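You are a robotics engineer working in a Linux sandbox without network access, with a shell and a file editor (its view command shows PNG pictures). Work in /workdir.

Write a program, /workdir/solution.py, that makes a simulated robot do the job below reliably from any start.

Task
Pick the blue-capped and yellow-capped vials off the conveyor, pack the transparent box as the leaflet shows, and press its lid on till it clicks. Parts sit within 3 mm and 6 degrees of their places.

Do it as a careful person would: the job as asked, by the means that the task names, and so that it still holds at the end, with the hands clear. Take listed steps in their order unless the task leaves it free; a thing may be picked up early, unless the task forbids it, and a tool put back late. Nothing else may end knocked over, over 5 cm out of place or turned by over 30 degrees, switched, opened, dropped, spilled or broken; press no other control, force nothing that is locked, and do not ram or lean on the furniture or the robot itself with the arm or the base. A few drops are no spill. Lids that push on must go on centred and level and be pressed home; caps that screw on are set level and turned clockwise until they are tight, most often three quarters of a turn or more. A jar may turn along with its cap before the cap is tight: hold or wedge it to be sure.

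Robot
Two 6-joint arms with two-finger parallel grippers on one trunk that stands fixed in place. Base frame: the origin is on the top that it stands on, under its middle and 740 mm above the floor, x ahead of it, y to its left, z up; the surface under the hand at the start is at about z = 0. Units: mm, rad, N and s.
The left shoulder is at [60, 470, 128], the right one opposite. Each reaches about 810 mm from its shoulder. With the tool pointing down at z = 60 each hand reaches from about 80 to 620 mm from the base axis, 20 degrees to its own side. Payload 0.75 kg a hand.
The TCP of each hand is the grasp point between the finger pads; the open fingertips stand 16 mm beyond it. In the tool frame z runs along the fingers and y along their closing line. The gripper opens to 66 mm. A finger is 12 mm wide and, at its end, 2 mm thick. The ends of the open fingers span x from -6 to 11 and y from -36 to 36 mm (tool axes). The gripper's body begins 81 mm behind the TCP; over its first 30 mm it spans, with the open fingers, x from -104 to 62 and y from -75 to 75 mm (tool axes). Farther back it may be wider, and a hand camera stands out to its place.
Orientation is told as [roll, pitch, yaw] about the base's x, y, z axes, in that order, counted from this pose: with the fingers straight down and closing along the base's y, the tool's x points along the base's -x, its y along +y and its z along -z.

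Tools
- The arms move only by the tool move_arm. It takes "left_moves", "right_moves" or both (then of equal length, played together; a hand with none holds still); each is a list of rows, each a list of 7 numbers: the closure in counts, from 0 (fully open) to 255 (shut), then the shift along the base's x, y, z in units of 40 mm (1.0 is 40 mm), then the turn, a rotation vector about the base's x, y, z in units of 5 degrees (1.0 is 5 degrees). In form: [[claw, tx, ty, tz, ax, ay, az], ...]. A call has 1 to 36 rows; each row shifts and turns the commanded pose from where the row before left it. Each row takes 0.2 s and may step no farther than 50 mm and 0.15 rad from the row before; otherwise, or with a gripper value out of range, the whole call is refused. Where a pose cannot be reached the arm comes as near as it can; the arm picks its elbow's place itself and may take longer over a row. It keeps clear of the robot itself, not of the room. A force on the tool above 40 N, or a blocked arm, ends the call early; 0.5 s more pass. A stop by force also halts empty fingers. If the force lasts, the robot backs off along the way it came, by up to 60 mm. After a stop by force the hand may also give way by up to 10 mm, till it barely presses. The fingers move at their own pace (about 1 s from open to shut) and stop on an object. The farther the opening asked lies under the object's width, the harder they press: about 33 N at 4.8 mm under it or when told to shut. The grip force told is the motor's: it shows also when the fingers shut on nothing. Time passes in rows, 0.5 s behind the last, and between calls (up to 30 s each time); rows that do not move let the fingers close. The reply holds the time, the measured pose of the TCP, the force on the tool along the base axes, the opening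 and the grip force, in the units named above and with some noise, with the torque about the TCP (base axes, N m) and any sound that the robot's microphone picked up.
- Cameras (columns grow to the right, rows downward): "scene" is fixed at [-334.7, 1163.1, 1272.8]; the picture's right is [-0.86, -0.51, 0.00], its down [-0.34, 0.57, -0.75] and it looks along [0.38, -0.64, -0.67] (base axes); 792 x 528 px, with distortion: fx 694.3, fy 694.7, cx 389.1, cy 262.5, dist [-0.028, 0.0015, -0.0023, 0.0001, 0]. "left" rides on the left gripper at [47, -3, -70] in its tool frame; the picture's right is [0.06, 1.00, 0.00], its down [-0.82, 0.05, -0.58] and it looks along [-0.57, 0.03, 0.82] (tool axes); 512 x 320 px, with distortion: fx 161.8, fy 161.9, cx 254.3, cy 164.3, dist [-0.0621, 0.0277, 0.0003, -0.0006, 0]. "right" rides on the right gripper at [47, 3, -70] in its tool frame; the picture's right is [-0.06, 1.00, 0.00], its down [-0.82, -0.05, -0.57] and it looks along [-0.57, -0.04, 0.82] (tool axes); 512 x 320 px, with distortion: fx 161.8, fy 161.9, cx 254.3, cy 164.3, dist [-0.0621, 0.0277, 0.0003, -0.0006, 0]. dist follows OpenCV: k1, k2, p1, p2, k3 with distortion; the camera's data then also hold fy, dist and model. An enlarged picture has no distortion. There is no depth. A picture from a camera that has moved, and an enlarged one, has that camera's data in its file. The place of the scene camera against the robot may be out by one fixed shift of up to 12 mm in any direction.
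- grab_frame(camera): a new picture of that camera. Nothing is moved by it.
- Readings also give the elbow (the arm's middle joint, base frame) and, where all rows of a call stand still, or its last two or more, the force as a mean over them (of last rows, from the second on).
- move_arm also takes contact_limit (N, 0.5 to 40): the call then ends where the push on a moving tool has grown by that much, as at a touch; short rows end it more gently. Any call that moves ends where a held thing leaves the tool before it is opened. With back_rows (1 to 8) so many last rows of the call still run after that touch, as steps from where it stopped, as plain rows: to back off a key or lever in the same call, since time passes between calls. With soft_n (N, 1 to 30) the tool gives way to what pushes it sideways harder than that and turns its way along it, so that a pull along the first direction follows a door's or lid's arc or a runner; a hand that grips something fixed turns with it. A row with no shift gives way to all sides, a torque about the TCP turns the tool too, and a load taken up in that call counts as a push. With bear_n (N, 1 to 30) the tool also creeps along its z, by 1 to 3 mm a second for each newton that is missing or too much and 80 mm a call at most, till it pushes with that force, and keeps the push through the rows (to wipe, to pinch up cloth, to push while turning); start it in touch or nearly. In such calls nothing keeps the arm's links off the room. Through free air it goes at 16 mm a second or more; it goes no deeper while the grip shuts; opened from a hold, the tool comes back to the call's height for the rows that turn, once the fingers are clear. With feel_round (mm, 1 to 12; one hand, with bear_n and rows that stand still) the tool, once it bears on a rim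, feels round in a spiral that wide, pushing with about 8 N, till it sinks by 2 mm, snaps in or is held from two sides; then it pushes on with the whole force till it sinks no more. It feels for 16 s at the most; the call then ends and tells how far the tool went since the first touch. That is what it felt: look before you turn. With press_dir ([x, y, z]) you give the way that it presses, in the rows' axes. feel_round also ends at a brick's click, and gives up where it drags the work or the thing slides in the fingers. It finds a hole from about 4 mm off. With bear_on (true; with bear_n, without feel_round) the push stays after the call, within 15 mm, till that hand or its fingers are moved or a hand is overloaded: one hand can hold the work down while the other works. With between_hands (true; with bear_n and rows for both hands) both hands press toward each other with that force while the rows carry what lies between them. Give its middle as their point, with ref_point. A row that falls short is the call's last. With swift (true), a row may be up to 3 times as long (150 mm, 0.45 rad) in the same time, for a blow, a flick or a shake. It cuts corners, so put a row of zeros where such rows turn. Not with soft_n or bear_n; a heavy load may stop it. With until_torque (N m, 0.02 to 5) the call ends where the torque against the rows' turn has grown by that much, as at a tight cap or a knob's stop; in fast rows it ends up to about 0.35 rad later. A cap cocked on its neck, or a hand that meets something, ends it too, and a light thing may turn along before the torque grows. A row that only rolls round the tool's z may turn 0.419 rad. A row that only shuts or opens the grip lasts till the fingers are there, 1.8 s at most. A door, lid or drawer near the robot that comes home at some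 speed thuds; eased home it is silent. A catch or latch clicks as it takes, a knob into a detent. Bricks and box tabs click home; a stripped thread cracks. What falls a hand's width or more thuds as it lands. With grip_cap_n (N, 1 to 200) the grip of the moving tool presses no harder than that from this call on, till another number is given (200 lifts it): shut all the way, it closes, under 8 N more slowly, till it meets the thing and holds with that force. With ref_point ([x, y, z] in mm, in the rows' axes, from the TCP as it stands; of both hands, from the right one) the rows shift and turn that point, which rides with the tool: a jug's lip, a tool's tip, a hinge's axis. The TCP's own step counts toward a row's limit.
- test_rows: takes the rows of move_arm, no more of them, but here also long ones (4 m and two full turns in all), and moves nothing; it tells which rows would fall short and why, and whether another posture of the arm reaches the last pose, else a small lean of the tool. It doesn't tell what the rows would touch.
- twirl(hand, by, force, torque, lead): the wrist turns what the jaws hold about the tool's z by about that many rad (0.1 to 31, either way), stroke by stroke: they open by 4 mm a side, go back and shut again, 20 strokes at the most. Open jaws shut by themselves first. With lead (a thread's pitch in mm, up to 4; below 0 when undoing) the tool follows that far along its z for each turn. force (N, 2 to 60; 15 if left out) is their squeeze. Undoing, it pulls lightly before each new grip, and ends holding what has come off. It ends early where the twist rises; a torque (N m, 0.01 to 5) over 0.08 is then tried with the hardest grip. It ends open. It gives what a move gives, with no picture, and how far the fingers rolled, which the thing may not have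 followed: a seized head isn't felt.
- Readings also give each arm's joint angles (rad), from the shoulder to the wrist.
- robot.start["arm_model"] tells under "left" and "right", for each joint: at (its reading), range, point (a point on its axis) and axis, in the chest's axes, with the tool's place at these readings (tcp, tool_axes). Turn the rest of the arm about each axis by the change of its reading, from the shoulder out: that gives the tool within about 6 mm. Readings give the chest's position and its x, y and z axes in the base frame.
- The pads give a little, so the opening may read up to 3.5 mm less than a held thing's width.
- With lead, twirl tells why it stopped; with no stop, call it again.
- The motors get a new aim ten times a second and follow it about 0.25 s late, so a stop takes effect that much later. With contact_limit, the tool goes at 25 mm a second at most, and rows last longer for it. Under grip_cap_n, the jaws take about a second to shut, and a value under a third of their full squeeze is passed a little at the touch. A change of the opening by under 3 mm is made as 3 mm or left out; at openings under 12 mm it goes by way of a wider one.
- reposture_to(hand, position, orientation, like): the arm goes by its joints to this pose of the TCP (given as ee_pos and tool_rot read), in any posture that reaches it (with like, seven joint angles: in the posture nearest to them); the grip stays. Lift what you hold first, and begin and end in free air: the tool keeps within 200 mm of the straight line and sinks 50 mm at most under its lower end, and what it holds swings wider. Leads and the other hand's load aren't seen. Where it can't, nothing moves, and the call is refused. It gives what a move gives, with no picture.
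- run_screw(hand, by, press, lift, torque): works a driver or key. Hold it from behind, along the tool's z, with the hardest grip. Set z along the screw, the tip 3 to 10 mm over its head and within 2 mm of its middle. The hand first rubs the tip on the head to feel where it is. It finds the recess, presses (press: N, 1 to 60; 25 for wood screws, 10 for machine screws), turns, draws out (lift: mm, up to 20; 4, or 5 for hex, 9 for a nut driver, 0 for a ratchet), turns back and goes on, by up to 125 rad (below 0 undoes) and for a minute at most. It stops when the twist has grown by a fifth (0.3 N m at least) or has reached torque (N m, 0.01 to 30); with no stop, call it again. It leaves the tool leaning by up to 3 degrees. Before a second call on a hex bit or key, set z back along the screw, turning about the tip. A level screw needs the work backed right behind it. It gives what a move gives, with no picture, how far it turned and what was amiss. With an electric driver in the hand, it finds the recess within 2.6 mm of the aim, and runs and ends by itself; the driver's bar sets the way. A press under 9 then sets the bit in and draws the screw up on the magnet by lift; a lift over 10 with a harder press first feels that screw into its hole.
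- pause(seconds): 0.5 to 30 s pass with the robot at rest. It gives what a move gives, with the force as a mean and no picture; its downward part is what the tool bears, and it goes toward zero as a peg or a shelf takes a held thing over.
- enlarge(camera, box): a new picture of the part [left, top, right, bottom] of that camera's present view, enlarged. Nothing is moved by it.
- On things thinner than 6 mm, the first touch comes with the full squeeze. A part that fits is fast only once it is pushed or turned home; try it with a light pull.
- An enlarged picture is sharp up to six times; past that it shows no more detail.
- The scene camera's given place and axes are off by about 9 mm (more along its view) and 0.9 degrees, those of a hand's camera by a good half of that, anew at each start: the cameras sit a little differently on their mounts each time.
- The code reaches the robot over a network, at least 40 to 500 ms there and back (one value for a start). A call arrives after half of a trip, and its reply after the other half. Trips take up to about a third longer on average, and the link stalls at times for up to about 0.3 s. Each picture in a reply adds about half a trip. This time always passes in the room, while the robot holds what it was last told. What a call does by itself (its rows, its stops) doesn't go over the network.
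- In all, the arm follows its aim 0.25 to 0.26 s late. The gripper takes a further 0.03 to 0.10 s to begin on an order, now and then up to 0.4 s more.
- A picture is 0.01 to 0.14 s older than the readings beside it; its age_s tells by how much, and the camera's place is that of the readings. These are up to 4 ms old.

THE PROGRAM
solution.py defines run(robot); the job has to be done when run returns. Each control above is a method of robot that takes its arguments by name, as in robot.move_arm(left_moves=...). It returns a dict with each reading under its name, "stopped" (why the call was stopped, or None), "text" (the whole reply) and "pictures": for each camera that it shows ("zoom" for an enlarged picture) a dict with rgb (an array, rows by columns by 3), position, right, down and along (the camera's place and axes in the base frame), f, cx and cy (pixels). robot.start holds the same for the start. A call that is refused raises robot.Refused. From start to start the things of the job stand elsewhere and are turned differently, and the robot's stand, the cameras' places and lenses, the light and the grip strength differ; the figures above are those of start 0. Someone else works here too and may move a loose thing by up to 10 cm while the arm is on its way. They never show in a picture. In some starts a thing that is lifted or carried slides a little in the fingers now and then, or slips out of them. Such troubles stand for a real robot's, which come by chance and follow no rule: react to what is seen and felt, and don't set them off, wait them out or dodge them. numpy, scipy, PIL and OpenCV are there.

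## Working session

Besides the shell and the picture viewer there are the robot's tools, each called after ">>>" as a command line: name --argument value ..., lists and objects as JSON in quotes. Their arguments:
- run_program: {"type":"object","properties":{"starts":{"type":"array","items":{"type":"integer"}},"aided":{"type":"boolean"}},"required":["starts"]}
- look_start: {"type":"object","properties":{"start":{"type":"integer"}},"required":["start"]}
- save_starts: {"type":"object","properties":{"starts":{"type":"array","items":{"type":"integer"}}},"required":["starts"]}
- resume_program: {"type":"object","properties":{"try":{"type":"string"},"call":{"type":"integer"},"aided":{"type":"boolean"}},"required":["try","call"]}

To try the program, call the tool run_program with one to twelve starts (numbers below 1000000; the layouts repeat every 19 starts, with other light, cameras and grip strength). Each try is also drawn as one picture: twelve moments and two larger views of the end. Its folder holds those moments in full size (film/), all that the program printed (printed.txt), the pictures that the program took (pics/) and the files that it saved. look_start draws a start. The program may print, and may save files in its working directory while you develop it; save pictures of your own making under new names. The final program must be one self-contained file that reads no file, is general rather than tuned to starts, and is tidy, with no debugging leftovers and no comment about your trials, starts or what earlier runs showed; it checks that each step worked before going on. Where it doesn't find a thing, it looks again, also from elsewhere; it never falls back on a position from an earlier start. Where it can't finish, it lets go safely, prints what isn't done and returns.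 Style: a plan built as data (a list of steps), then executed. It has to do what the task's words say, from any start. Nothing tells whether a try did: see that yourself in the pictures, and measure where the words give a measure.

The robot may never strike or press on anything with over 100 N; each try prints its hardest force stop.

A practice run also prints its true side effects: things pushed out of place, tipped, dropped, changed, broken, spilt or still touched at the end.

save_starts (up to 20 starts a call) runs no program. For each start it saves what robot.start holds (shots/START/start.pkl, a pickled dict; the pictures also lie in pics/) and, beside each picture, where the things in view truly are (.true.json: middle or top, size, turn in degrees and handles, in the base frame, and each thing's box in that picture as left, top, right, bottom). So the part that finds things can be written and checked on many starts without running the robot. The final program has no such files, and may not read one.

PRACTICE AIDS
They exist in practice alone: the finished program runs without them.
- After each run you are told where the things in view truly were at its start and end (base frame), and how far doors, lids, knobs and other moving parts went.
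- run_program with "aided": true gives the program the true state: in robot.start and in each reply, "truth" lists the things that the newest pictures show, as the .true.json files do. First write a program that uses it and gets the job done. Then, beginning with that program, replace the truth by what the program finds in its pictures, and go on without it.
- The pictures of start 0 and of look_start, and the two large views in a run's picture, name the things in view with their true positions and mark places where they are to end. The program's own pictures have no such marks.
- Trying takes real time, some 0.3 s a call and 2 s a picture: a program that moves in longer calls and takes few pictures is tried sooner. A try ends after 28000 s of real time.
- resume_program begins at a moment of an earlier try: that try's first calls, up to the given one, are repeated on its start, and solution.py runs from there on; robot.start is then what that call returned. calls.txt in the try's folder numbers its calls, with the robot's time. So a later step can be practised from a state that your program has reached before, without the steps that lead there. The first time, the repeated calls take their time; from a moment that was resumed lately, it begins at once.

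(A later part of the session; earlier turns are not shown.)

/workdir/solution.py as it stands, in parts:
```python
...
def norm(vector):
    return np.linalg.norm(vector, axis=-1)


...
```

>>> run_program --starts '[801,802,803,804,805,806,807,808,809,810,811,812]'

```text
start 801: the program ran to its end; ended at 741 s after 451 calls; force stops 0; side effects: none; picture: runs/054_start801/film.png
truly, at the start (base frame, mm): vial insert middle [214.0, 239.0, 19.0], turned 165.0 degrees; blue-capped sample vial middle [430.0, 346.0, 74.0], turned -91.0 degrees; blue-capped sample vial middle [426.0, 276.0, 74.0], turned -102.0 degrees; yellow-capped solvent vial middle [425.0, 215.0, 74.0], turned -135.0 degrees; blue-capped sample vial middle [432.0, 152.0, 74.0], turned -117.0 degrees; blue-capped sample vial middle [435.0, 95.0, 74.0], turned -50.0 degrees; yellow-capped solvent vial middle [429.0, 33.0, 74.0], turned -91.0 degrees; blue-capped sample vial middle [435.0, -17.0, 74.0], turned -88.0 degrees; blue-capped sample vial middle [434.0, -146.0, 74.0], turned -117.0 degrees; yellow-capped solvent vial middle [434.0, -227.0, 74.0], turned 66.0 degrees; blue-capped sample vial middle [438.0, -371.0, 74.0], turned -166.0 degrees; blue-capped sample vial middle [427.0, -325.0, 74.0], turned -108.0 degrees; yellow-capped solvent vial middle [421.0, -443.0, 74.0], turned -67.0 degrees; desiccant canister middle [543.0, -113.0, 16.0], turned -82.0 degrees; transparent lid middle [260.0, -489.0, 16.0], turned 63.0 degrees; red-capped sample vial middle [434.0, -84.0, 74.0], turned -134.0 degrees
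truly, at the end (base frame, mm): vial insert middle [273.0, -25.0, 23.0], turned 90.0 degrees; blue-capped sample vial middle [231.0, 62.0, 31.0], turned -167.0 degrees; blue-capped sample vial middle [231.0, 21.0, 31.0], turned -88.0 degrees; yellow-capped solvent vial middle [274.0, 19.0, 31.0], turned -166.0 degrees; blue-capped sample vial middle [314.0, 62.0, 31.0], turned -163.0 degrees; blue-capped sample vial middle [313.0, 21.0, 31.0], turned -36.0 degrees; yellow-capped solvent vial middle [272.0, 62.0, 31.0], turned -136.0 degrees; blue-capped sample vial middle [314.0, -69.0, 31.0], turned -103.0 degrees; blue-capped sample vial middle [313.0, -111.0, 31.0], turned -90.0 degrees; yellow-capped solvent vial middle [272.0, -70.0, 31.0], turned 94.0 degrees; blue-capped sample vial middle [231.0, -71.0, 31.0], turned 178.0 degrees; blue-capped sample vial middle [231.0, -111.0, 31.0], turned -124.0 degrees; yellow-capped solvent vial middle [273.0, -111.0, 31.0], turned 22.0 degrees; desiccant canister middle [273.0, -24.0, 38.0], turned -23.0 degrees; transparent lid middle [274.0, -24.0, 72.0], turned 90.0 degrees; red-capped sample vial middle [434.0, -84.0, 74.0], turned -134.0 degrees

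start 802: the program ran to its end; ended at 746 s after 444 calls; force stops 0; side effects: none; picture: runs/054_start802/film.png
truly, at the start (base frame, mm): vial insert middle [198.0, 255.0, 19.0], turned 95.0 degrees; blue-capped sample vial middle [439.0, 355.0, 74.0], turned -102.0 degrees; blue-capped sample vial middle [426.0, 276.0, 74.0], turned -102.0 degrees; yellow-capped solvent vial middle [439.0, 202.0, 74.0], turned 127.0 degrees; blue-capped sample vial middle [432.0, 152.0, 74.0], turned -117.0 degrees; blue-capped sample vial middle [435.0, 95.0, 74.0], turned -50.0 degrees; yellow-capped solvent vial middle [429.0, 33.0, 74.0], turned -91.0 degrees; blue-capped sample vial middle [426.0, -26.0, 74.0], turned -84.0 degrees; blue-capped sample vial middle [421.0, -129.0, 74.0], turned 150.0 degrees; yellow-capped solvent vial middle [434.0, -207.0, 74.0], turned -138.0 degrees; blue-capped sample vial middle [423.0, -268.0, 74.0], turned -91.0 degrees; blue-capped sample vial middle [427.0, -325.0, 74.0], turned -108.0 degrees; yellow-capped solvent vial middle [428.0, -387.0, 74.0], turned -125.0 degrees; desiccant canister middle [149.0, 15.0, 16.0], turned -5.0 degrees; transparent lid middle [257.0, -308.0, 16.0], turned 10.0 degrees; red-capped sample vial middle [434.0, -84.0, 74.0], turned -134.0 degrees
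truly, at the end (base frame, mm): vial insert middle [273.0, -24.0, 23.0], turned 90.0 degrees; blue-capped sample vial middle [232.0, 62.0, 31.0], turned -175.0 degrees; blue-capped sample vial middle [231.0, 21.0, 31.0], turned -71.0 degrees; yellow-capped solvent vial middle [272.0, 22.0, 31.0], turned 98.0 degrees; blue-capped sample vial middle [313.0, 63.0, 31.0], turned -147.0 degrees; blue-capped sample vial middle [313.0, 22.0, 31.0], turned -34.0 degrees; yellow-capped solvent vial middle [273.0, 61.0, 31.0], turned -136.0 degrees; blue-capped sample vial middle [314.0, -69.0, 31.0], turned -114.0 degrees; blue-capped sample vial middle [231.0, -70.0, 31.0], turned 105.0 degrees; yellow-capped solvent vial middle [272.0, -69.0, 31.0], turned -108.0 degrees; blue-capped sample vial middle [313.0, -111.0, 31.0], turned -46.0 degrees; blue-capped sample vial middle [232.0, -111.0, 31.0], turned -32.0 degrees; yellow-capped solvent vial middle [272.0, -111.0, 31.0], turned -50.0 degrees; desiccant canister middle [272.0, -25.0, 38.0], turned -19.0 degrees; transparent lid middle [274.0, -25.0, 72.0], turned 90.0 degrees

start 803: the program ran to its end; ended at 866 s after 455 calls; force stops 0; side effects: none; picture: runs/054_start803/film.png
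truly, at the start (base frame, mm): vial insert middle [161.0, 272.0, 19.0], turned -50.0 degrees; blue-capped sample vial middle [433.0, 333.0, 74.0], turned -88.0 degrees; blue-capped sample vial middle [426.0, 276.0, 74.0], turned -102.0 degrees; yellow-capped solvent vial middle [426.0, 379.0, 74.0], turned -57.0 degrees; blue-capped sample vial middle [432.0, 152.0, 74.0], turned -117.0 degrees; blue-capped sample vial middle [435.0, 95.0, 74.0], turned -50.0 degrees; yellow-capped solvent vial middle [429.0, 33.0, 74.0], turned -91.0 degrees; blue-capped sample vial middle [426.0, -26.0, 74.0], turned -84.0 degrees; blue-capped sample vial middle [434.0, -146.0, 74.0], turned -117.0 degrees; yellow-capped solvent vial middle [434.0, -207.0, 74.0], turned -138.0 degrees; blue-capped sample vial middle [425.0, -266.0, 74.0], turned -90.0 degrees; blue-capped sample vial middle [430.0, -342.0, 74.0], turned -79.0 degrees; yellow-capped solvent vial middle [428.0, -387.0, 74.0], turned -125.0 degrees; desiccant canister middle [115.0, -60.0, 16.0], turned 31.0 degrees; transparent lid middle [258.0, -425.0, 16.0], turned -97.0 degrees; red-capped sample vial middle [434.0, -84.0, 74.0], turned -134.0 degrees
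truly, at the end (base frame, mm): vial insert middle [273.0, -26.0, 23.0], turned -90.0 degrees; blue-capped sample vial middle [313.0, 61.0, 31.0], turned -163.0 degrees; blue-capped sample vial middle [231.0, 20.0, 31.0], turned -72.0 degrees; yellow-capped solvent vial middle [273.0, 20.0, 31.0], turned -102.0 degrees; blue-capped sample vial middle [231.0, 61.0, 31.0], turned -162.0 degrees; blue-capped sample vial middle [314.0, 18.0, 31.0], turned -35.0 degrees; yellow-capped solvent vial middle [272.0, 61.0, 31.0], turned -136.0 degrees; blue-capped sample vial middle [313.0, -72.0, 31.0], turned -54.0 degrees; blue-capped sample vial middle [231.0, -112.0, 31.0], turned -162.0 degrees; yellow-capped solvent vial middle [272.0, -113.0, 31.0], turned -78.0 degrees; blue-capped sample vial middle [231.0, -72.0, 31.0], turned -120.0 degrees; blue-capped sample vial middle [313.0, -112.0, 31.0], turned -19.0 degrees; yellow-capped solvent vial middle [272.0, -71.0, 31.0], turned -65.0 degrees; desiccant canister middle [272.0, -26.0, 38.0], turned 47.0 degrees; transparent lid middle [274.0, -26.0, 72.0], turned -90.0 degrees
put the desiccant into the middle of the insert: the desiccant is no longer where it was

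start 804: the program ran to its end; ended at 867 s after 453 calls; force stops 0; side effects: none; picture: runs/054_start804/film.png
truly, at the start (base frame, mm): vial insert middle [68.0, 266.0, 19.0], turned -31.0 degrees; blue-capped sample vial middle [339.0, 408.0, 74.0], turned 121.0 degrees; blue-capped sample vial middle [331.0, 160.0, 74.0], turned -161.0 degrees; yellow-capped solvent vial middle [325.0, 215.0, 74.0], turned -135.0 degrees; blue-capped sample vial middle [320.0, 346.0, 74.0], turned -20.0 degrees; blue-capped sample vial middle [335.0, 95.0, 74.0], turned -50.0 degrees; yellow-capped solvent vial middle [329.0, 33.0, 74.0], turned -91.0 degrees; blue-capped sample vial middle [326.0, -26.0, 74.0], turned -84.0 degrees; blue-capped sample vial middle [339.0, -154.0, 74.0], turned 33.0 degrees; yellow-capped solvent vial middle [334.0, -207.0, 74.0], turned -138.0 degrees; blue-capped sample vial middle [325.0, -266.0, 74.0], turned -90.0 degrees; blue-capped sample vial middle [327.0, -325.0, 74.0], turned -108.0 degrees; yellow-capped solvent vial middle [328.0, -387.0, 74.0], turned -125.0 degrees; desiccant canister middle [432.0, -135.0, 16.0], turned 109.0 degrees; transparent lid middle [104.0, -279.0, 16.0], turned -3.0 degrees; red-capped sample vial middle [334.0, -84.0, 74.0], turned -134.0 degrees
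truly, at the end (base frame, mm): vial insert middle [174.0, -25.0, 23.0], turned -90.0 degrees; blue-capped sample vial middle [215.0, 61.0, 31.0], turned 47.0 degrees; blue-capped sample vial middle [133.0, 20.0, 31.0], turned -131.0 degrees; yellow-capped solvent vial middle [174.0, 62.0, 31.0], turned 180.0 degrees; blue-capped sample vial middle [215.0, 20.0, 31.0], turned 11.0 degrees; blue-capped sample vial middle [132.0, 61.0, 31.0], turned -81.0 degrees; yellow-capped solvent vial middle [174.0, 21.0, 31.0], turned -106.0 degrees; blue-capped sample vial middle [135.0, -112.0, 31.0], turned -146.0 degrees; blue-capped sample vial middle [134.0, -70.0, 31.0], turned -12.0 degrees; yellow-capped solvent vial middle [174.0, -111.0, 31.0], turned -93.0 degrees; blue-capped sample vial middle [215.0, -70.0, 31.0], turned -119.0 degrees; blue-capped sample vial middle [216.0, -111.0, 31.0], turned -62.0 degrees; yellow-capped solvent vial middle [175.0, -71.0, 31.0], turned -65.0 degrees; desiccant canister middle [175.0, -26.0, 38.0], turned -176.0 degrees; transparent lid middle [175.0, -25.0, 72.0], turned 90.0 degrees; red-capped sample vial middle [334.0, -84.0, 74.0], turned -134.0 degrees

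start 805: the program ran to its end; ended at 833 s after 466 calls; force stops 0; side effects: none; picture: runs/054_start805/film.png
truly, at the start (base frame, mm): vial insert middle [161.0, 274.0, 19.0], turned -144.0 degrees; blue-capped sample vial middle [335.0, 366.0, 74.0], turned 0.0 degrees; blue-capped sample vial middle [339.0, 291.0, 74.0], turned 116.0 degrees; yellow-capped solvent vial middle [325.0, 215.0, 74.0], turned -135.0 degrees; blue-capped sample vial middle [332.0, 152.0, 74.0], turned -117.0 degrees; blue-capped sample vial middle [335.0, 95.0, 74.0], turned -50.0 degrees; yellow-capped solvent vial middle [329.0, 33.0, 74.0], turned -91.0 degrees; blue-capped sample vial middle [328.0, -31.0, 74.0], turned -94.0 degrees; blue-capped sample vial middle [334.0, -146.0, 74.0], turned -117.0 degrees; yellow-capped solvent vial middle [334.0, -207.0, 74.0], turned -138.0 degrees; blue-capped sample vial middle [325.0, -266.0, 74.0], turned -90.0 degrees; blue-capped sample vial middle [327.0, -325.0, 74.0], turned -108.0 degrees; yellow-capped solvent vial middle [328.0, -387.0, 74.0], turned -125.0 degrees; desiccant canister middle [414.0, -354.0, 16.0], turned 123.0 degrees; transparent lid middle [205.0, -272.0, 16.0], turned 9.0 degrees; red-capped sample vial middle [334.0, -84.0, 74.0], turned -134.0 degrees
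truly, at the end (base frame, mm): vial insert middle [175.0, -23.0, 23.0], turned -90.0 degrees; blue-capped sample vial middle [134.0, 22.0, 31.0], turned 0.0 degrees; blue-capped sample vial middle [216.0, 63.0, 31.0], turned 55.0 degrees; yellow-capped solvent vial middle [176.0, 63.0, 31.0], turned 179.0 degrees; blue-capped sample vial middle [216.0, 22.0, 31.0], turned -88.0 degrees; blue-capped sample vial middle [134.0, 63.0, 31.0], turned -80.0 degrees; yellow-capped solvent vial middle [176.0, 22.0, 31.0], turned -106.0 degrees; blue-capped sample vial middle [134.0, -110.0, 31.0], turned -139.0 degrees; blue-capped sample vial middle [217.0, -69.0, 31.0], turned -148.0 degrees; yellow-capped solvent vial middle [175.0, -110.0, 31.0], turned -94.0 degrees; blue-capped sample vial middle [134.0, -68.0, 31.0], turned -120.0 degrees; blue-capped sample vial middle [216.0, -110.0, 31.0], turned -49.0 degrees; yellow-capped solvent vial middle [175.0, -69.0, 31.0], turned -66.0 degrees; desiccant canister middle [175.0, -24.0, 38.0], turned -178.0 degrees; transparent lid middle [175.0, -24.0, 72.0], turned 90.0 degrees; red-capped sample vial middle [334.0, -84.0, 74.0], turned -134.0 degrees

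start 806: the program ran to its end; ended at 830 s after 502 calls; force stops 0; side effects: none; picture: runs/054_start806/film.png
truly, at the start (base frame, mm): vial insert middle [159.0, 291.0, 19.0], turned 29.0 degrees; blue-capped sample vial middle [385.0, 456.0, 74.0], turned 102.0 degrees; blue-capped sample vial middle [371.0, 352.0, 74.0], turned -156.0 degrees; yellow-capped solvent vial middle [390.0, 266.0, 74.0], turned 79.0 degrees; blue-capped sample vial middle [380.0, 407.0, 74.0], turned -15.0 degrees; blue-capped sample vial middle [385.0, 145.0, 74.0], turned -50.0 degrees; yellow-capped solvent vial middle [379.0, 83.0, 74.0], turned -91.0 degrees; blue-capped sample vial middle [376.0, 24.0, 74.0], turned -84.0 degrees; blue-capped sample vial middle [384.0, -96.0, 74.0], turned -117.0 degrees; yellow-capped solvent vial middle [389.0, -141.0, 74.0], turned 9.0 degrees; blue-capped sample vial middle [375.0, -203.0, 74.0], turned -88.0 degrees; blue-capped sample vial middle [377.0, -275.0, 74.0], turned -108.0 degrees; yellow-capped solvent vial middle [382.0, -395.0, 74.0], turned -83.0 degrees; desiccant canister middle [115.0, -69.0, 16.0], turned -60.0 degrees; transparent lid middle [106.0, -274.0, 16.0], turned -25.0 degrees; red-capped sample vial middle [384.0, -34.0, 74.0], turned -134.0 degrees
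truly, at the end (base frame, mm): vial insert middle [225.0, 26.0, 23.0], turned 90.0 degrees; blue-capped sample vial middle [183.0, 72.0, 31.0], turned 86.0 degrees; blue-capped sample vial middle [266.0, 112.0, 31.0], turned 143.0 degrees; yellow-capped solvent vial middle [226.0, 71.0, 31.0], turned 47.0 degrees; blue-capped sample vial middle [265.0, 71.0, 31.0], turned -15.0 degrees; blue-capped sample vial middle [183.0, 113.0, 31.0], turned -96.0 degrees; yellow-capped solvent vial middle [225.0, 112.0, 31.0], turned -137.0 degrees; blue-capped sample vial middle [184.0, -19.0, 31.0], turned -175.0 degrees; blue-capped sample vial middle [265.0, -61.0, 31.0], turned -88.0 degrees; yellow-capped solvent vial middle [224.0, -61.0, 31.0], turned 54.0 degrees; blue-capped sample vial middle [184.0, -60.0, 31.0], turned -134.0 degrees; blue-capped sample vial middle [265.0, -20.0, 31.0], turned -108.0 degrees; yellow-capped solvent vial middle [225.0, -20.0, 31.0], turned -24.0 degrees; desiccant canister middle [224.0, 26.0, 38.0], turned -59.0 degrees; transparent lid middle [225.0, 25.0, 72.0], turned -90.0 degrees

start 807: the program ran to its end; ended at 788 s after 476 calls; force stops 0; side effects: none; picture: runs/054_start807/film.png
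truly, at the start (base frame, mm): vial insert middle [182.0, 309.0, 19.0], turned -15.0 degrees; blue-capped sample vial middle [421.0, 423.0, 74.0], turned -124.0 degrees; blue-capped sample vial middle [435.0, 374.0, 74.0], turned -103.0 degrees; yellow-capped solvent vial middle [426.0, 315.0, 74.0], turned -135.0 degrees; blue-capped sample vial middle [432.0, 252.0, 74.0], turned -117.0 degrees; blue-capped sample vial middle [424.0, 470.0, 74.0], turned 94.0 degrees; yellow-capped solvent vial middle [429.0, 133.0, 74.0], turned -91.0 degrees; blue-capped sample vial middle [426.0, 74.0, 74.0], turned -84.0 degrees; blue-capped sample vial middle [435.0, -96.0, 74.0], turned 16.0 degrees; yellow-capped solvent vial middle [422.0, 178.0, 74.0], turned 35.0 degrees; blue-capped sample vial middle [425.0, -166.0, 74.0], turned -90.0 degrees; blue-capped sample vial middle [427.0, -225.0, 74.0], turned -108.0 degrees; yellow-capped solvent vial middle [429.0, -304.0, 74.0], turned 47.0 degrees; desiccant canister middle [139.0, 92.0, 16.0], turned -102.0 degrees; transparent lid middle [166.0, -270.0, 16.0], turned -55.0 degrees; red-capped sample vial middle [434.0, 16.0, 74.0], turned -134.0 degrees
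truly, at the end (base frame, mm): vial insert middle [275.0, 75.0, 23.0], turned -90.0 degrees; blue-capped sample vial middle [233.0, 161.0, 31.0], turned 160.0 degrees; blue-capped sample vial middle [234.0, 120.0, 31.0], turned -88.0 degrees; yellow-capped solvent vial middle [275.0, 121.0, 31.0], turned -164.0 degrees; blue-capped sample vial middle [315.0, 162.0, 31.0], turned -162.0 degrees; blue-capped sample vial middle [315.0, 121.0, 31.0], turned 79.0 degrees; yellow-capped solvent vial middle [275.0, 162.0, 31.0], turned -136.0 degrees; blue-capped sample vial middle [315.0, 31.0, 31.0], turned -70.0 degrees; blue-capped sample vial middle [233.0, 29.0, 31.0], turned -29.0 degrees; yellow-capped solvent vial middle [274.0, 30.0, 31.0], turned 20.0 degrees; blue-capped sample vial middle [316.0, -10.0, 31.0], turned -60.0 degrees; blue-capped sample vial middle [234.0, -10.0, 31.0], turned -138.0 degrees; yellow-capped solvent vial middle [275.0, -12.0, 31.0], turned 107.0 degrees; desiccant canister middle [275.0, 76.0, 38.0], turned -58.0 degrees; transparent lid middle [274.0, 76.0, 72.0], turned -90.0 degrees
put the desiccant into the middle of the insert: the desiccant is no longer where it was

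start 808: the program ran to its end; ended at 782 s after 457 calls; force stops 0; side effects: none; picture: runs/054_start808/film.png
truly, at the start (base frame, mm): vial insert middle [130.0, 285.0, 19.0], turned 149.0 degrees; blue-capped sample vial middle [322.0, 323.0, 74.0], turned 51.0 degrees; blue-capped sample vial middle [336.0, 374.0, 74.0], turned -55.0 degrees; yellow-capped solvent vial middle [325.0, 215.0, 74.0], turned -135.0 degrees; blue-capped sample vial middle [332.0, 152.0, 74.0], turned -117.0 degrees; blue-capped sample vial middle [335.0, 95.0, 74.0], turned -50.0 degrees; yellow-capped solvent vial middle [329.0, 33.0, 74.0], turned -91.0 degrees; blue-capped sample vial middle [328.0, -15.0, 74.0], turned -98.0 degrees; blue-capped sample vial middle [334.0, -146.0, 74.0], turned -117.0 degrees; yellow-capped solvent vial middle [334.0, -207.0, 74.0], turned -138.0 degrees; blue-capped sample vial middle [324.0, -254.0, 74.0], turned 2.0 degrees; blue-capped sample vial middle [330.0, -456.0, 74.0], turned -53.0 degrees; yellow-capped solvent vial middle [328.0, -387.0, 74.0], turned -125.0 degrees; desiccant canister middle [264.0, -179.0, 16.0], turned -143.0 degrees; transparent lid middle [92.0, -272.0, 16.0], turned -166.0 degrees; red-capped sample vial middle [334.0, -84.0, 74.0], turned -134.0 degrees
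truly, at the end (base frame, mm): vial insert middle [174.0, -24.0, 23.0], turned 90.0 degrees; blue-capped sample vial middle [215.0, 62.0, 31.0], turned -9.0 degrees; blue-capped sample vial middle [214.0, 22.0, 31.0], turned -56.0 degrees; yellow-capped solvent vial middle [174.0, 63.0, 31.0], turned 180.0 degrees; blue-capped sample vial middle [134.0, 21.0, 31.0], turned -73.0 degrees; blue-capped sample vial middle [133.0, 61.0, 31.0], turned -81.0 degrees; yellow-capped solvent vial middle [174.0, 21.0, 31.0], turned -106.0 degrees; blue-capped sample vial middle [133.0, -110.0, 31.0], turned -142.0 degrees; blue-capped sample vial middle [215.0, -111.0, 31.0], turned -88.0 degrees; yellow-capped solvent vial middle [174.0, -70.0, 31.0], turned -109.0 degrees; blue-capped sample vial middle [133.0, -69.0, 31.0], turned -43.0 degrees; blue-capped sample vial middle [214.0, -70.0, 31.0], turned -39.0 degrees; yellow-capped solvent vial middle [173.0, -110.0, 31.0], turned -66.0 degrees; desiccant canister middle [175.0, -23.0, 38.0], turned -113.0 degrees; transparent lid middle [174.0, -24.0, 72.0], turned -90.0 degrees; red-capped sample vial middle [334.0, -84.0, 74.0], turned -134.0 degrees

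start 809: the program ran to its end; ended at 847 s after 502 calls; force stops 0; side effects: none; picture: runs/054_start809/film.png
truly, at the start (base frame, mm): vial insert middle [195.0, 297.0, 19.0], turned 10.0 degrees; blue-capped sample vial middle [436.0, 406.0, 74.0], turned -88.0 degrees; blue-capped sample vial middle [439.0, 324.0, 74.0], turned 95.0 degrees; yellow-capped solvent vial middle [426.0, 265.0, 74.0], turned -135.0 degrees; blue-capped sample vial middle [435.0, 222.0, 74.0], turned 2.0 degrees; blue-capped sample vial middle [435.0, 145.0, 74.0], turned -50.0 degrees; yellow-capped solvent vial middle [429.0, 83.0, 74.0], turned -91.0 degrees; blue-capped sample vial middle [425.0, 14.0, 74.0], turned -88.0 degrees; blue-capped sample vial middle [434.0, -96.0, 74.0], turned -117.0 degrees; yellow-capped solvent vial middle [434.0, -157.0, 74.0], turned -138.0 degrees; blue-capped sample vial middle [432.0, -222.0, 74.0], turned -90.0 degrees; blue-capped sample vial middle [431.0, -395.0, 74.0], turned -3.0 degrees; yellow-capped solvent vial middle [428.0, -337.0, 74.0], turned -125.0 degrees; desiccant canister middle [379.0, 32.0, 16.0], turned -115.0 degrees; transparent lid middle [143.0, -256.0, 16.0], turned -48.0 degrees; red-capped sample vial middle [434.0, -34.0, 74.0], turned -134.0 degrees
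truly, at the end (base frame, mm): vial insert middle [274.0, 26.0, 23.0], turned 90.0 degrees; blue-capped sample vial middle [314.0, 72.0, 31.0], turned -88.0 degrees; blue-capped sample vial middle [233.0, 112.0, 31.0], turned 20.0 degrees; yellow-capped solvent vial middle [273.0, 70.0, 31.0], turned -166.0 degrees; blue-capped sample vial middle [232.0, 71.0, 31.0], turned 17.0 degrees; blue-capped sample vial middle [314.0, 112.0, 31.0], turned -96.0 degrees; yellow-capped solvent vial middle [273.0, 113.0, 31.0], turned -139.0 degrees; blue-capped sample vial middle [314.0, -19.0, 31.0], turned -72.0 degrees; blue-capped sample vial middle [314.0, -60.0, 31.0], turned -177.0 degrees; yellow-capped solvent vial middle [273.0, -60.0, 31.0], turned -108.0 degrees; blue-capped sample vial middle [233.0, -60.0, 31.0], turned -30.0 degrees; blue-capped sample vial middle [232.0, -19.0, 31.0], turned -3.0 degrees; yellow-capped solvent vial middle [273.0, -19.0, 31.0], turned -80.0 degrees; desiccant canister middle [273.0, 26.0, 38.0], turned -175.0 degrees; transparent lid middle [274.0, 26.0, 72.0], turned -90.0 degrees
put the insert into the box: the left arm was stopped in row 7 (left hand): the held thing left the tool

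start 810: the program ran to its end; ended at 1004 s after 487 calls; force stops 0; side effects: none; picture: runs/054_start810/film.png
truly, at the start (base frame, mm): vial insert middle [274.0, 366.0, 19.0], turned -179.0 degrees; blue-capped sample vial middle [440.0, 397.0, 74.0], turned 173.0 degrees; blue-capped sample vial middle [428.0, 511.0, 74.0], turned -13.0 degrees; yellow-capped solvent vial middle [426.0, 315.0, 74.0], turned -135.0 degrees; blue-capped sample vial middle [425.0, 266.0, 74.0], turned 143.0 degrees; blue-capped sample vial middle [424.0, 205.0, 74.0], turned -52.0 degrees; yellow-capped solvent vial middle [429.0, 133.0, 74.0], turned -91.0 degrees; blue-capped sample vial middle [430.0, 90.0, 74.0], turned -82.0 degrees; blue-capped sample vial middle [434.0, -46.0, 74.0], turned -117.0 degrees; yellow-capped solvent vial middle [439.0, -363.0, 74.0], turned -120.0 degrees; blue-capped sample vial middle [429.0, -152.0, 74.0], turned -92.0 degrees; blue-capped sample vial middle [427.0, -225.0, 74.0], turned -108.0 degrees; yellow-capped solvent vial middle [428.0, -287.0, 74.0], turned -125.0 degrees; desiccant canister middle [522.0, -36.0, 16.0], turned 13.0 degrees; transparent lid middle [206.0, -254.0, 16.0], turned -166.0 degrees; red-capped sample vial middle [434.0, 16.0, 74.0], turned -134.0 degrees
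truly, at the end (base frame, mm): vial insert middle [273.0, 75.0, 23.0], turned 90.0 degrees; blue-capped sample vial middle [314.0, 120.0, 31.0], turned 159.0 degrees; blue-capped sample vial middle [232.0, 162.0, 31.0], turned -103.0 degrees; yellow-capped solvent vial middle [273.0, 121.0, 31.0], turned -165.0 degrees; blue-capped sample vial middle [315.0, 162.0, 31.0], turned 82.0 degrees; blue-capped sample vial middle [231.0, 121.0, 31.0], turned -38.0 degrees; yellow-capped solvent vial middle [273.0, 162.0, 31.0], turned -136.0 degrees; blue-capped sample vial middle [314.0, 31.0, 31.0], turned -67.0 degrees; blue-capped sample vial middle [315.0, -11.0, 31.0], turned -88.0 degrees; yellow-capped solvent vial middle [273.0, 30.0, 31.0], turned -75.0 degrees; blue-capped sample vial middle [231.0, 31.0, 31.0], turned -137.0 degrees; blue-capped sample vial middle [232.0, -11.0, 31.0], turned -137.0 degrees; yellow-capped solvent vial middle [273.0, -11.0, 31.0], turned -66.0 degrees; desiccant canister middle [273.0, 75.0, 38.0], turned 59.0 degrees; transparent lid middle [274.0, 75.0, 72.0], turned -90.0 degrees

start 811: the program ran to its end; ended at 816 s after 478 calls; force stops 0; side effects: none; picture: runs/054_start811/film.png
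truly, at the start (base frame, mm): vial insert middle [249.0, 356.0, 19.0], turned 177.0 degrees; blue-capped sample vial middle [429.0, 487.0, 74.0], turned -86.0 degrees; blue-capped sample vial middle [426.0, 376.0, 74.0], turned -102.0 degrees; yellow-capped solvent vial middle [426.0, 315.0, 74.0], turned -135.0 degrees; blue-capped sample vial middle [432.0, 252.0, 74.0], turned -117.0 degrees; blue-capped sample vial middle [424.0, 175.0, 74.0], turned 12.0 degrees; yellow-capped solvent vial middle [429.0, 133.0, 74.0], turned -91.0 degrees; blue-capped sample vial middle [426.0, 74.0, 74.0], turned -84.0 degrees; blue-capped sample vial middle [434.0, -46.0, 74.0], turned -117.0 degrees; yellow-capped solvent vial middle [434.0, -107.0, 74.0], turned -138.0 degrees; blue-capped sample vial middle [425.0, -166.0, 74.0], turned -90.0 degrees; blue-capped sample vial middle [427.0, -225.0, 74.0], turned -108.0 degrees; yellow-capped solvent vial middle [428.0, -287.0, 74.0], turned -125.0 degrees; desiccant canister middle [512.0, 13.0, 16.0], turned 154.0 degrees; transparent lid middle [120.0, -290.0, 16.0], turned -152.0 degrees; red-capped sample vial middle [434.0, 16.0, 74.0], turned -134.0 degrees
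truly, at the end (base frame, mm): vial insert middle [273.0, 76.0, 23.0], turned 90.0 degrees; blue-capped sample vial middle [232.0, 122.0, 31.0], turned -86.0 degrees; blue-capped sample vial middle [314.0, 121.0, 31.0], turned -101.0 degrees; yellow-capped solvent vial middle [273.0, 121.0, 31.0], turned -166.0 degrees; blue-capped sample vial middle [315.0, 163.0, 31.0], turned -176.0 degrees; blue-capped sample vial middle [233.0, 161.0, 31.0], turned 57.0 degrees; yellow-capped solvent vial middle [273.0, 162.0, 31.0], turned -136.0 degrees; blue-capped sample vial middle [313.0, 32.0, 31.0], turned -69.0 degrees; blue-capped sample vial middle [315.0, -10.0, 31.0], turned -87.0 degrees; yellow-capped solvent vial middle [273.0, 31.0, 31.0], turned -124.0 degrees; blue-capped sample vial middle [231.0, 31.0, 31.0], turned -135.0 degrees; blue-capped sample vial middle [231.0, -10.0, 31.0], turned -137.0 degrees; yellow-capped solvent vial middle [273.0, -10.0, 31.0], turned -65.0 degrees; desiccant canister middle [274.0, 77.0, 38.0], turned 154.0 degrees; transparent lid middle [274.0, 76.0, 72.0], turned 90.0 degrees

start 812: the program ran to its end; ended at 868 s after 464 calls; force stops 0; side effects: none; picture: runs/054_start812/film.png
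truly, at the start (base frame, mm): vial insert middle [41.0, 278.0, 19.0], turned -17.0 degrees; blue-capped sample vial middle [387.0, 398.0, 74.0], turned -91.0 degrees; blue-capped sample vial middle [387.0, 455.0, 74.0], turned -136.0 degrees; yellow-capped solvent vial middle [389.0, 280.0, 74.0], turned -79.0 degrees; blue-capped sample vial middle [382.0, 202.0, 74.0], turned -117.0 degrees; blue-capped sample vial middle [385.0, 145.0, 74.0], turned -50.0 degrees; yellow-capped solvent vial middle [372.0, 100.0, 74.0], turned -86.0 degrees; blue-capped sample vial middle [376.0, 43.0, 74.0], turned -85.0 degrees; blue-capped sample vial middle [384.0, -96.0, 74.0], turned -117.0 degrees; yellow-capped solvent vial middle [384.0, -157.0, 74.0], turned -138.0 degrees; blue-capped sample vial middle [380.0, -224.0, 74.0], turned -85.0 degrees; blue-capped sample vial middle [377.0, -275.0, 74.0], turned -108.0 degrees; yellow-capped solvent vial middle [372.0, -389.0, 74.0], turned -17.0 degrees; desiccant canister middle [425.0, -215.0, 16.0], turned 78.0 degrees; transparent lid middle [147.0, -254.0, 16.0], turned -93.0 degrees; red-capped sample vial middle [384.0, -34.0, 74.0], turned -134.0 degrees
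truly, at the end (base frame, mm): vial insert middle [224.0, 25.0, 23.0], turned 90.0 degrees; blue-capped sample vial middle [183.0, 70.0, 31.0], turned -92.0 degrees; blue-capped sample vial middle [265.0, 71.0, 31.0], turned -136.0 degrees; yellow-capped solvent vial middle [223.0, 71.0, 31.0], turned -110.0 degrees; blue-capped sample vial middle [265.0, 110.0, 31.0], turned -73.0 degrees; blue-capped sample vial middle [183.0, 111.0, 31.0], turned -96.0 degrees; yellow-capped solvent vial middle [224.0, 112.0, 31.0], turned -116.0 degrees; blue-capped sample vial middle [183.0, -19.0, 31.0], turned -176.0 degrees; blue-capped sample vial middle [264.0, -62.0, 31.0], turned -73.0 degrees; yellow-capped solvent vial middle [224.0, -20.0, 31.0], turned -109.0 degrees; blue-capped sample vial middle [182.0, -61.0, 31.0], turned -26.0 degrees; blue-capped sample vial middle [264.0, -21.0, 31.0], turned -108.0 degrees; yellow-capped solvent vial middle [222.0, -61.0, 31.0], turned 57.0 degrees; desiccant canister middle [224.0, 25.0, 38.0], turned -27.0 degrees; transparent lid middle [225.0, 26.0, 72.0], turned -90.0 degrees
```

View /workdir/runs/054_start809/film.png

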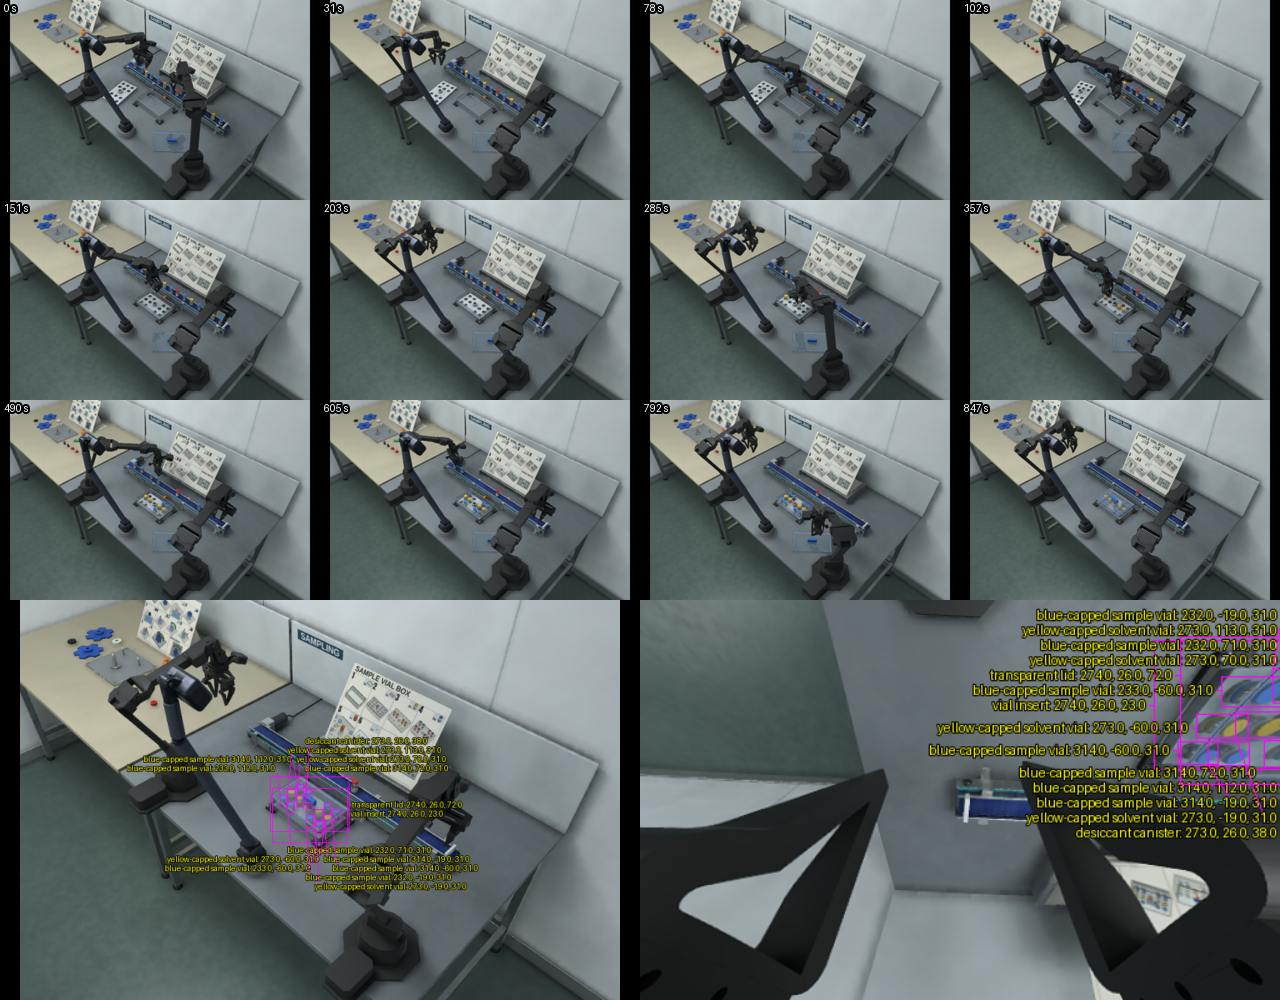

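```bash
cd /workdir; cat > tmp/fin.py <<'EOF'
import numpy as np
R={801:("273 -25","274 -24","273 -24","231 62,231 21,314 62,313 21,314 -69,313 -111,231 -71,231 -111","274 19,272 62,272 -70,273 -111"),
802:("273 -24","274 -25","272 -25","232 62,231 21,313 63,313 22,314 -69,231 -70,313 -111,232 -111","272 22,273 61,272 -69,272 -111"),
803:("273 -26","274 -26","272 -26","313 61,231 20,231 61,314 18,313 -72,231 -112,231 -72,313 -112","273 20,272 61,272 -113,272 -71"),
804:("174 -25","175 -25","175 -26","215 61,133 20,215 20,132 61,135 -112,134 -70,215 -70,216 -111","174 62,174 21,174 -111,175 -71"),
805:("175 -23","175 -24","175 -24","134 22,216 63,216 22,134 63,134 -110,217 -69,134 -68,216 -110","176 63,176 22,175 -110,175 -69"),
806:("225 26","225 25","224 26","183 72,266 112,265 71,183 113,184 -19,265 -61,184 -60,265 -20","226 71,225 112,224 -61,225 -20"),
807:("275 75","274 76","275 76","233 161,234 120,315 162,315 121,315 31,233 29,316 -10,234 -10","275 121,275 162,274 30,275 -12"),
808:("174 -24","174 -24","175 -23","215 62,214 22,134 21,133 61,133 -110,215 -111,133 -69,214 -70","174 63,174 21,174 -70,173 -110"),
809:("274 26","274 26","273 26","314 72,233 112,232 71,314 112,314 -19,314 -60,233 -60,232 -19","273 70,273 113,273 -60,273 -19"),
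810:("273 75","274 75","273 75","314 120,232 162,315 162,231 121,314 31,315 -11,231 31,232 -11","273 121,273 162,273 30,273 -11"),
811:("273 76","274 76","274 77","232 122,314 121,315 163,233 161,313 32,315 -10,231 31,231 -10","273 121,273 162,273 31,273 -10"),
812:("224 25","225 26","224 25","183 70,265 71,265 110,183 111,183 -19,264 -62,182 -61,264 -21","223 71,224 112,224 -20,222 -61")}
P=lambda s:np.array([list(map(float,p.split())) for p in s.split(',')])
B=np.array([(x,y) for x in (-41,41) for y in (-86,-45,45,86)]); Yl=np.array([(0,y) for y in (-86,-45,45,86)])
for k,(i,l,d,b,y) in R.items():
    out=[]
    for c in (P(i)[0],P(l)[0]):
        w=[np.linalg.norm(P(d)[0]-c)]
        for got,nom in ((P(b),B),(P(y),Yl)):
            D=np.linalg.norm(got[:,None]-c-nom,axis=-1); assert len(set(D.argmin(1)))==len(nom); w+=list(D.min(1))
        out.append(max(w))
    print(k,'worst from insert %.1f, from lid %.1f; insert from lid %.1f'%(*out,np.linalg.norm(P(i)-P(l))))
EOF
python3 tmp/fin.py; sed -n 36,62p runs/054_start809/calls.txt; cat runs/054_start809/printed.txt; cmp solution.py runs/054_start809/solution.py && echo same; ls runs/054_start809/pics | grep png | sed -n 12,24p
```

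```text
801 worst from insert 1.4, from lid 2.8; insert from lid 1.4
802 worst from insert 1.4, from lid 2.8; insert from lid 1.4
803 worst from insert 1.4, from lid 2.2; insert from lid 1.0
804 worst from insert 2.2, from lid 2.0; insert from lid 1.0
805 worst from insert 1.4, from lid 1.4; insert from lid 1.0
806 worst from insert 1.4, from lid 2.2; insert from lid 1.0
807 worst from insert 1.4, from lid 2.2; insert from lid 1.4
808 worst from insert 1.4, from lid 1.4; insert from lid 0.0
809 worst from insert 1.4, from lid 1.4; insert from lid 0.0
810 worst from insert 1.4, from lid 2.2; insert from lid 1.0
811 worst from insert 1.4, from lid 2.2; insert from lid 1.0
812 worst from insert 2.0, from lid 3.2; insert from lid 1.4
36 85.8 s grab_frame
37 88.1 s move_arm
38 89.7 s move_arm
39 91.0 s move_arm
40 93.5 s move_arm
41 95.1 s move_arm
42 97.9 s move_arm
43 98.0 s grab_frame
44 101.9 s move_arm
45 103.4 s move_arm
46 103.5 s grab_frame
47 106.9 s move_arm
48 108.5 s move_arm
49 108.7 s grab_frame
50 111.0 s move_arm
51 112.6 s move_arm
52 113.8 s move_arm
53 116.1 s move_arm
54 116.3 s grab_frame
55 119.8 s move_arm
56 121.2 s move_arm
57 121.3 s grab_frame
58 122.9 s move_arm
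59 123.0 s grab_frame
60 124.5 s move_arm
61 126.0 s move_arm
62 127.2 s move_arm
put the insert into the box: the left arm was stopped in row 7 (left hand): the held thing left the tool
same
025_zoom.png
028_zoom.png
031_left.png
033_left.png
036_left.png
039_left.png
043_left.png
047_left.png
056_left.png
060_left.png
064_left.png
070_left.png
073_left.png
```

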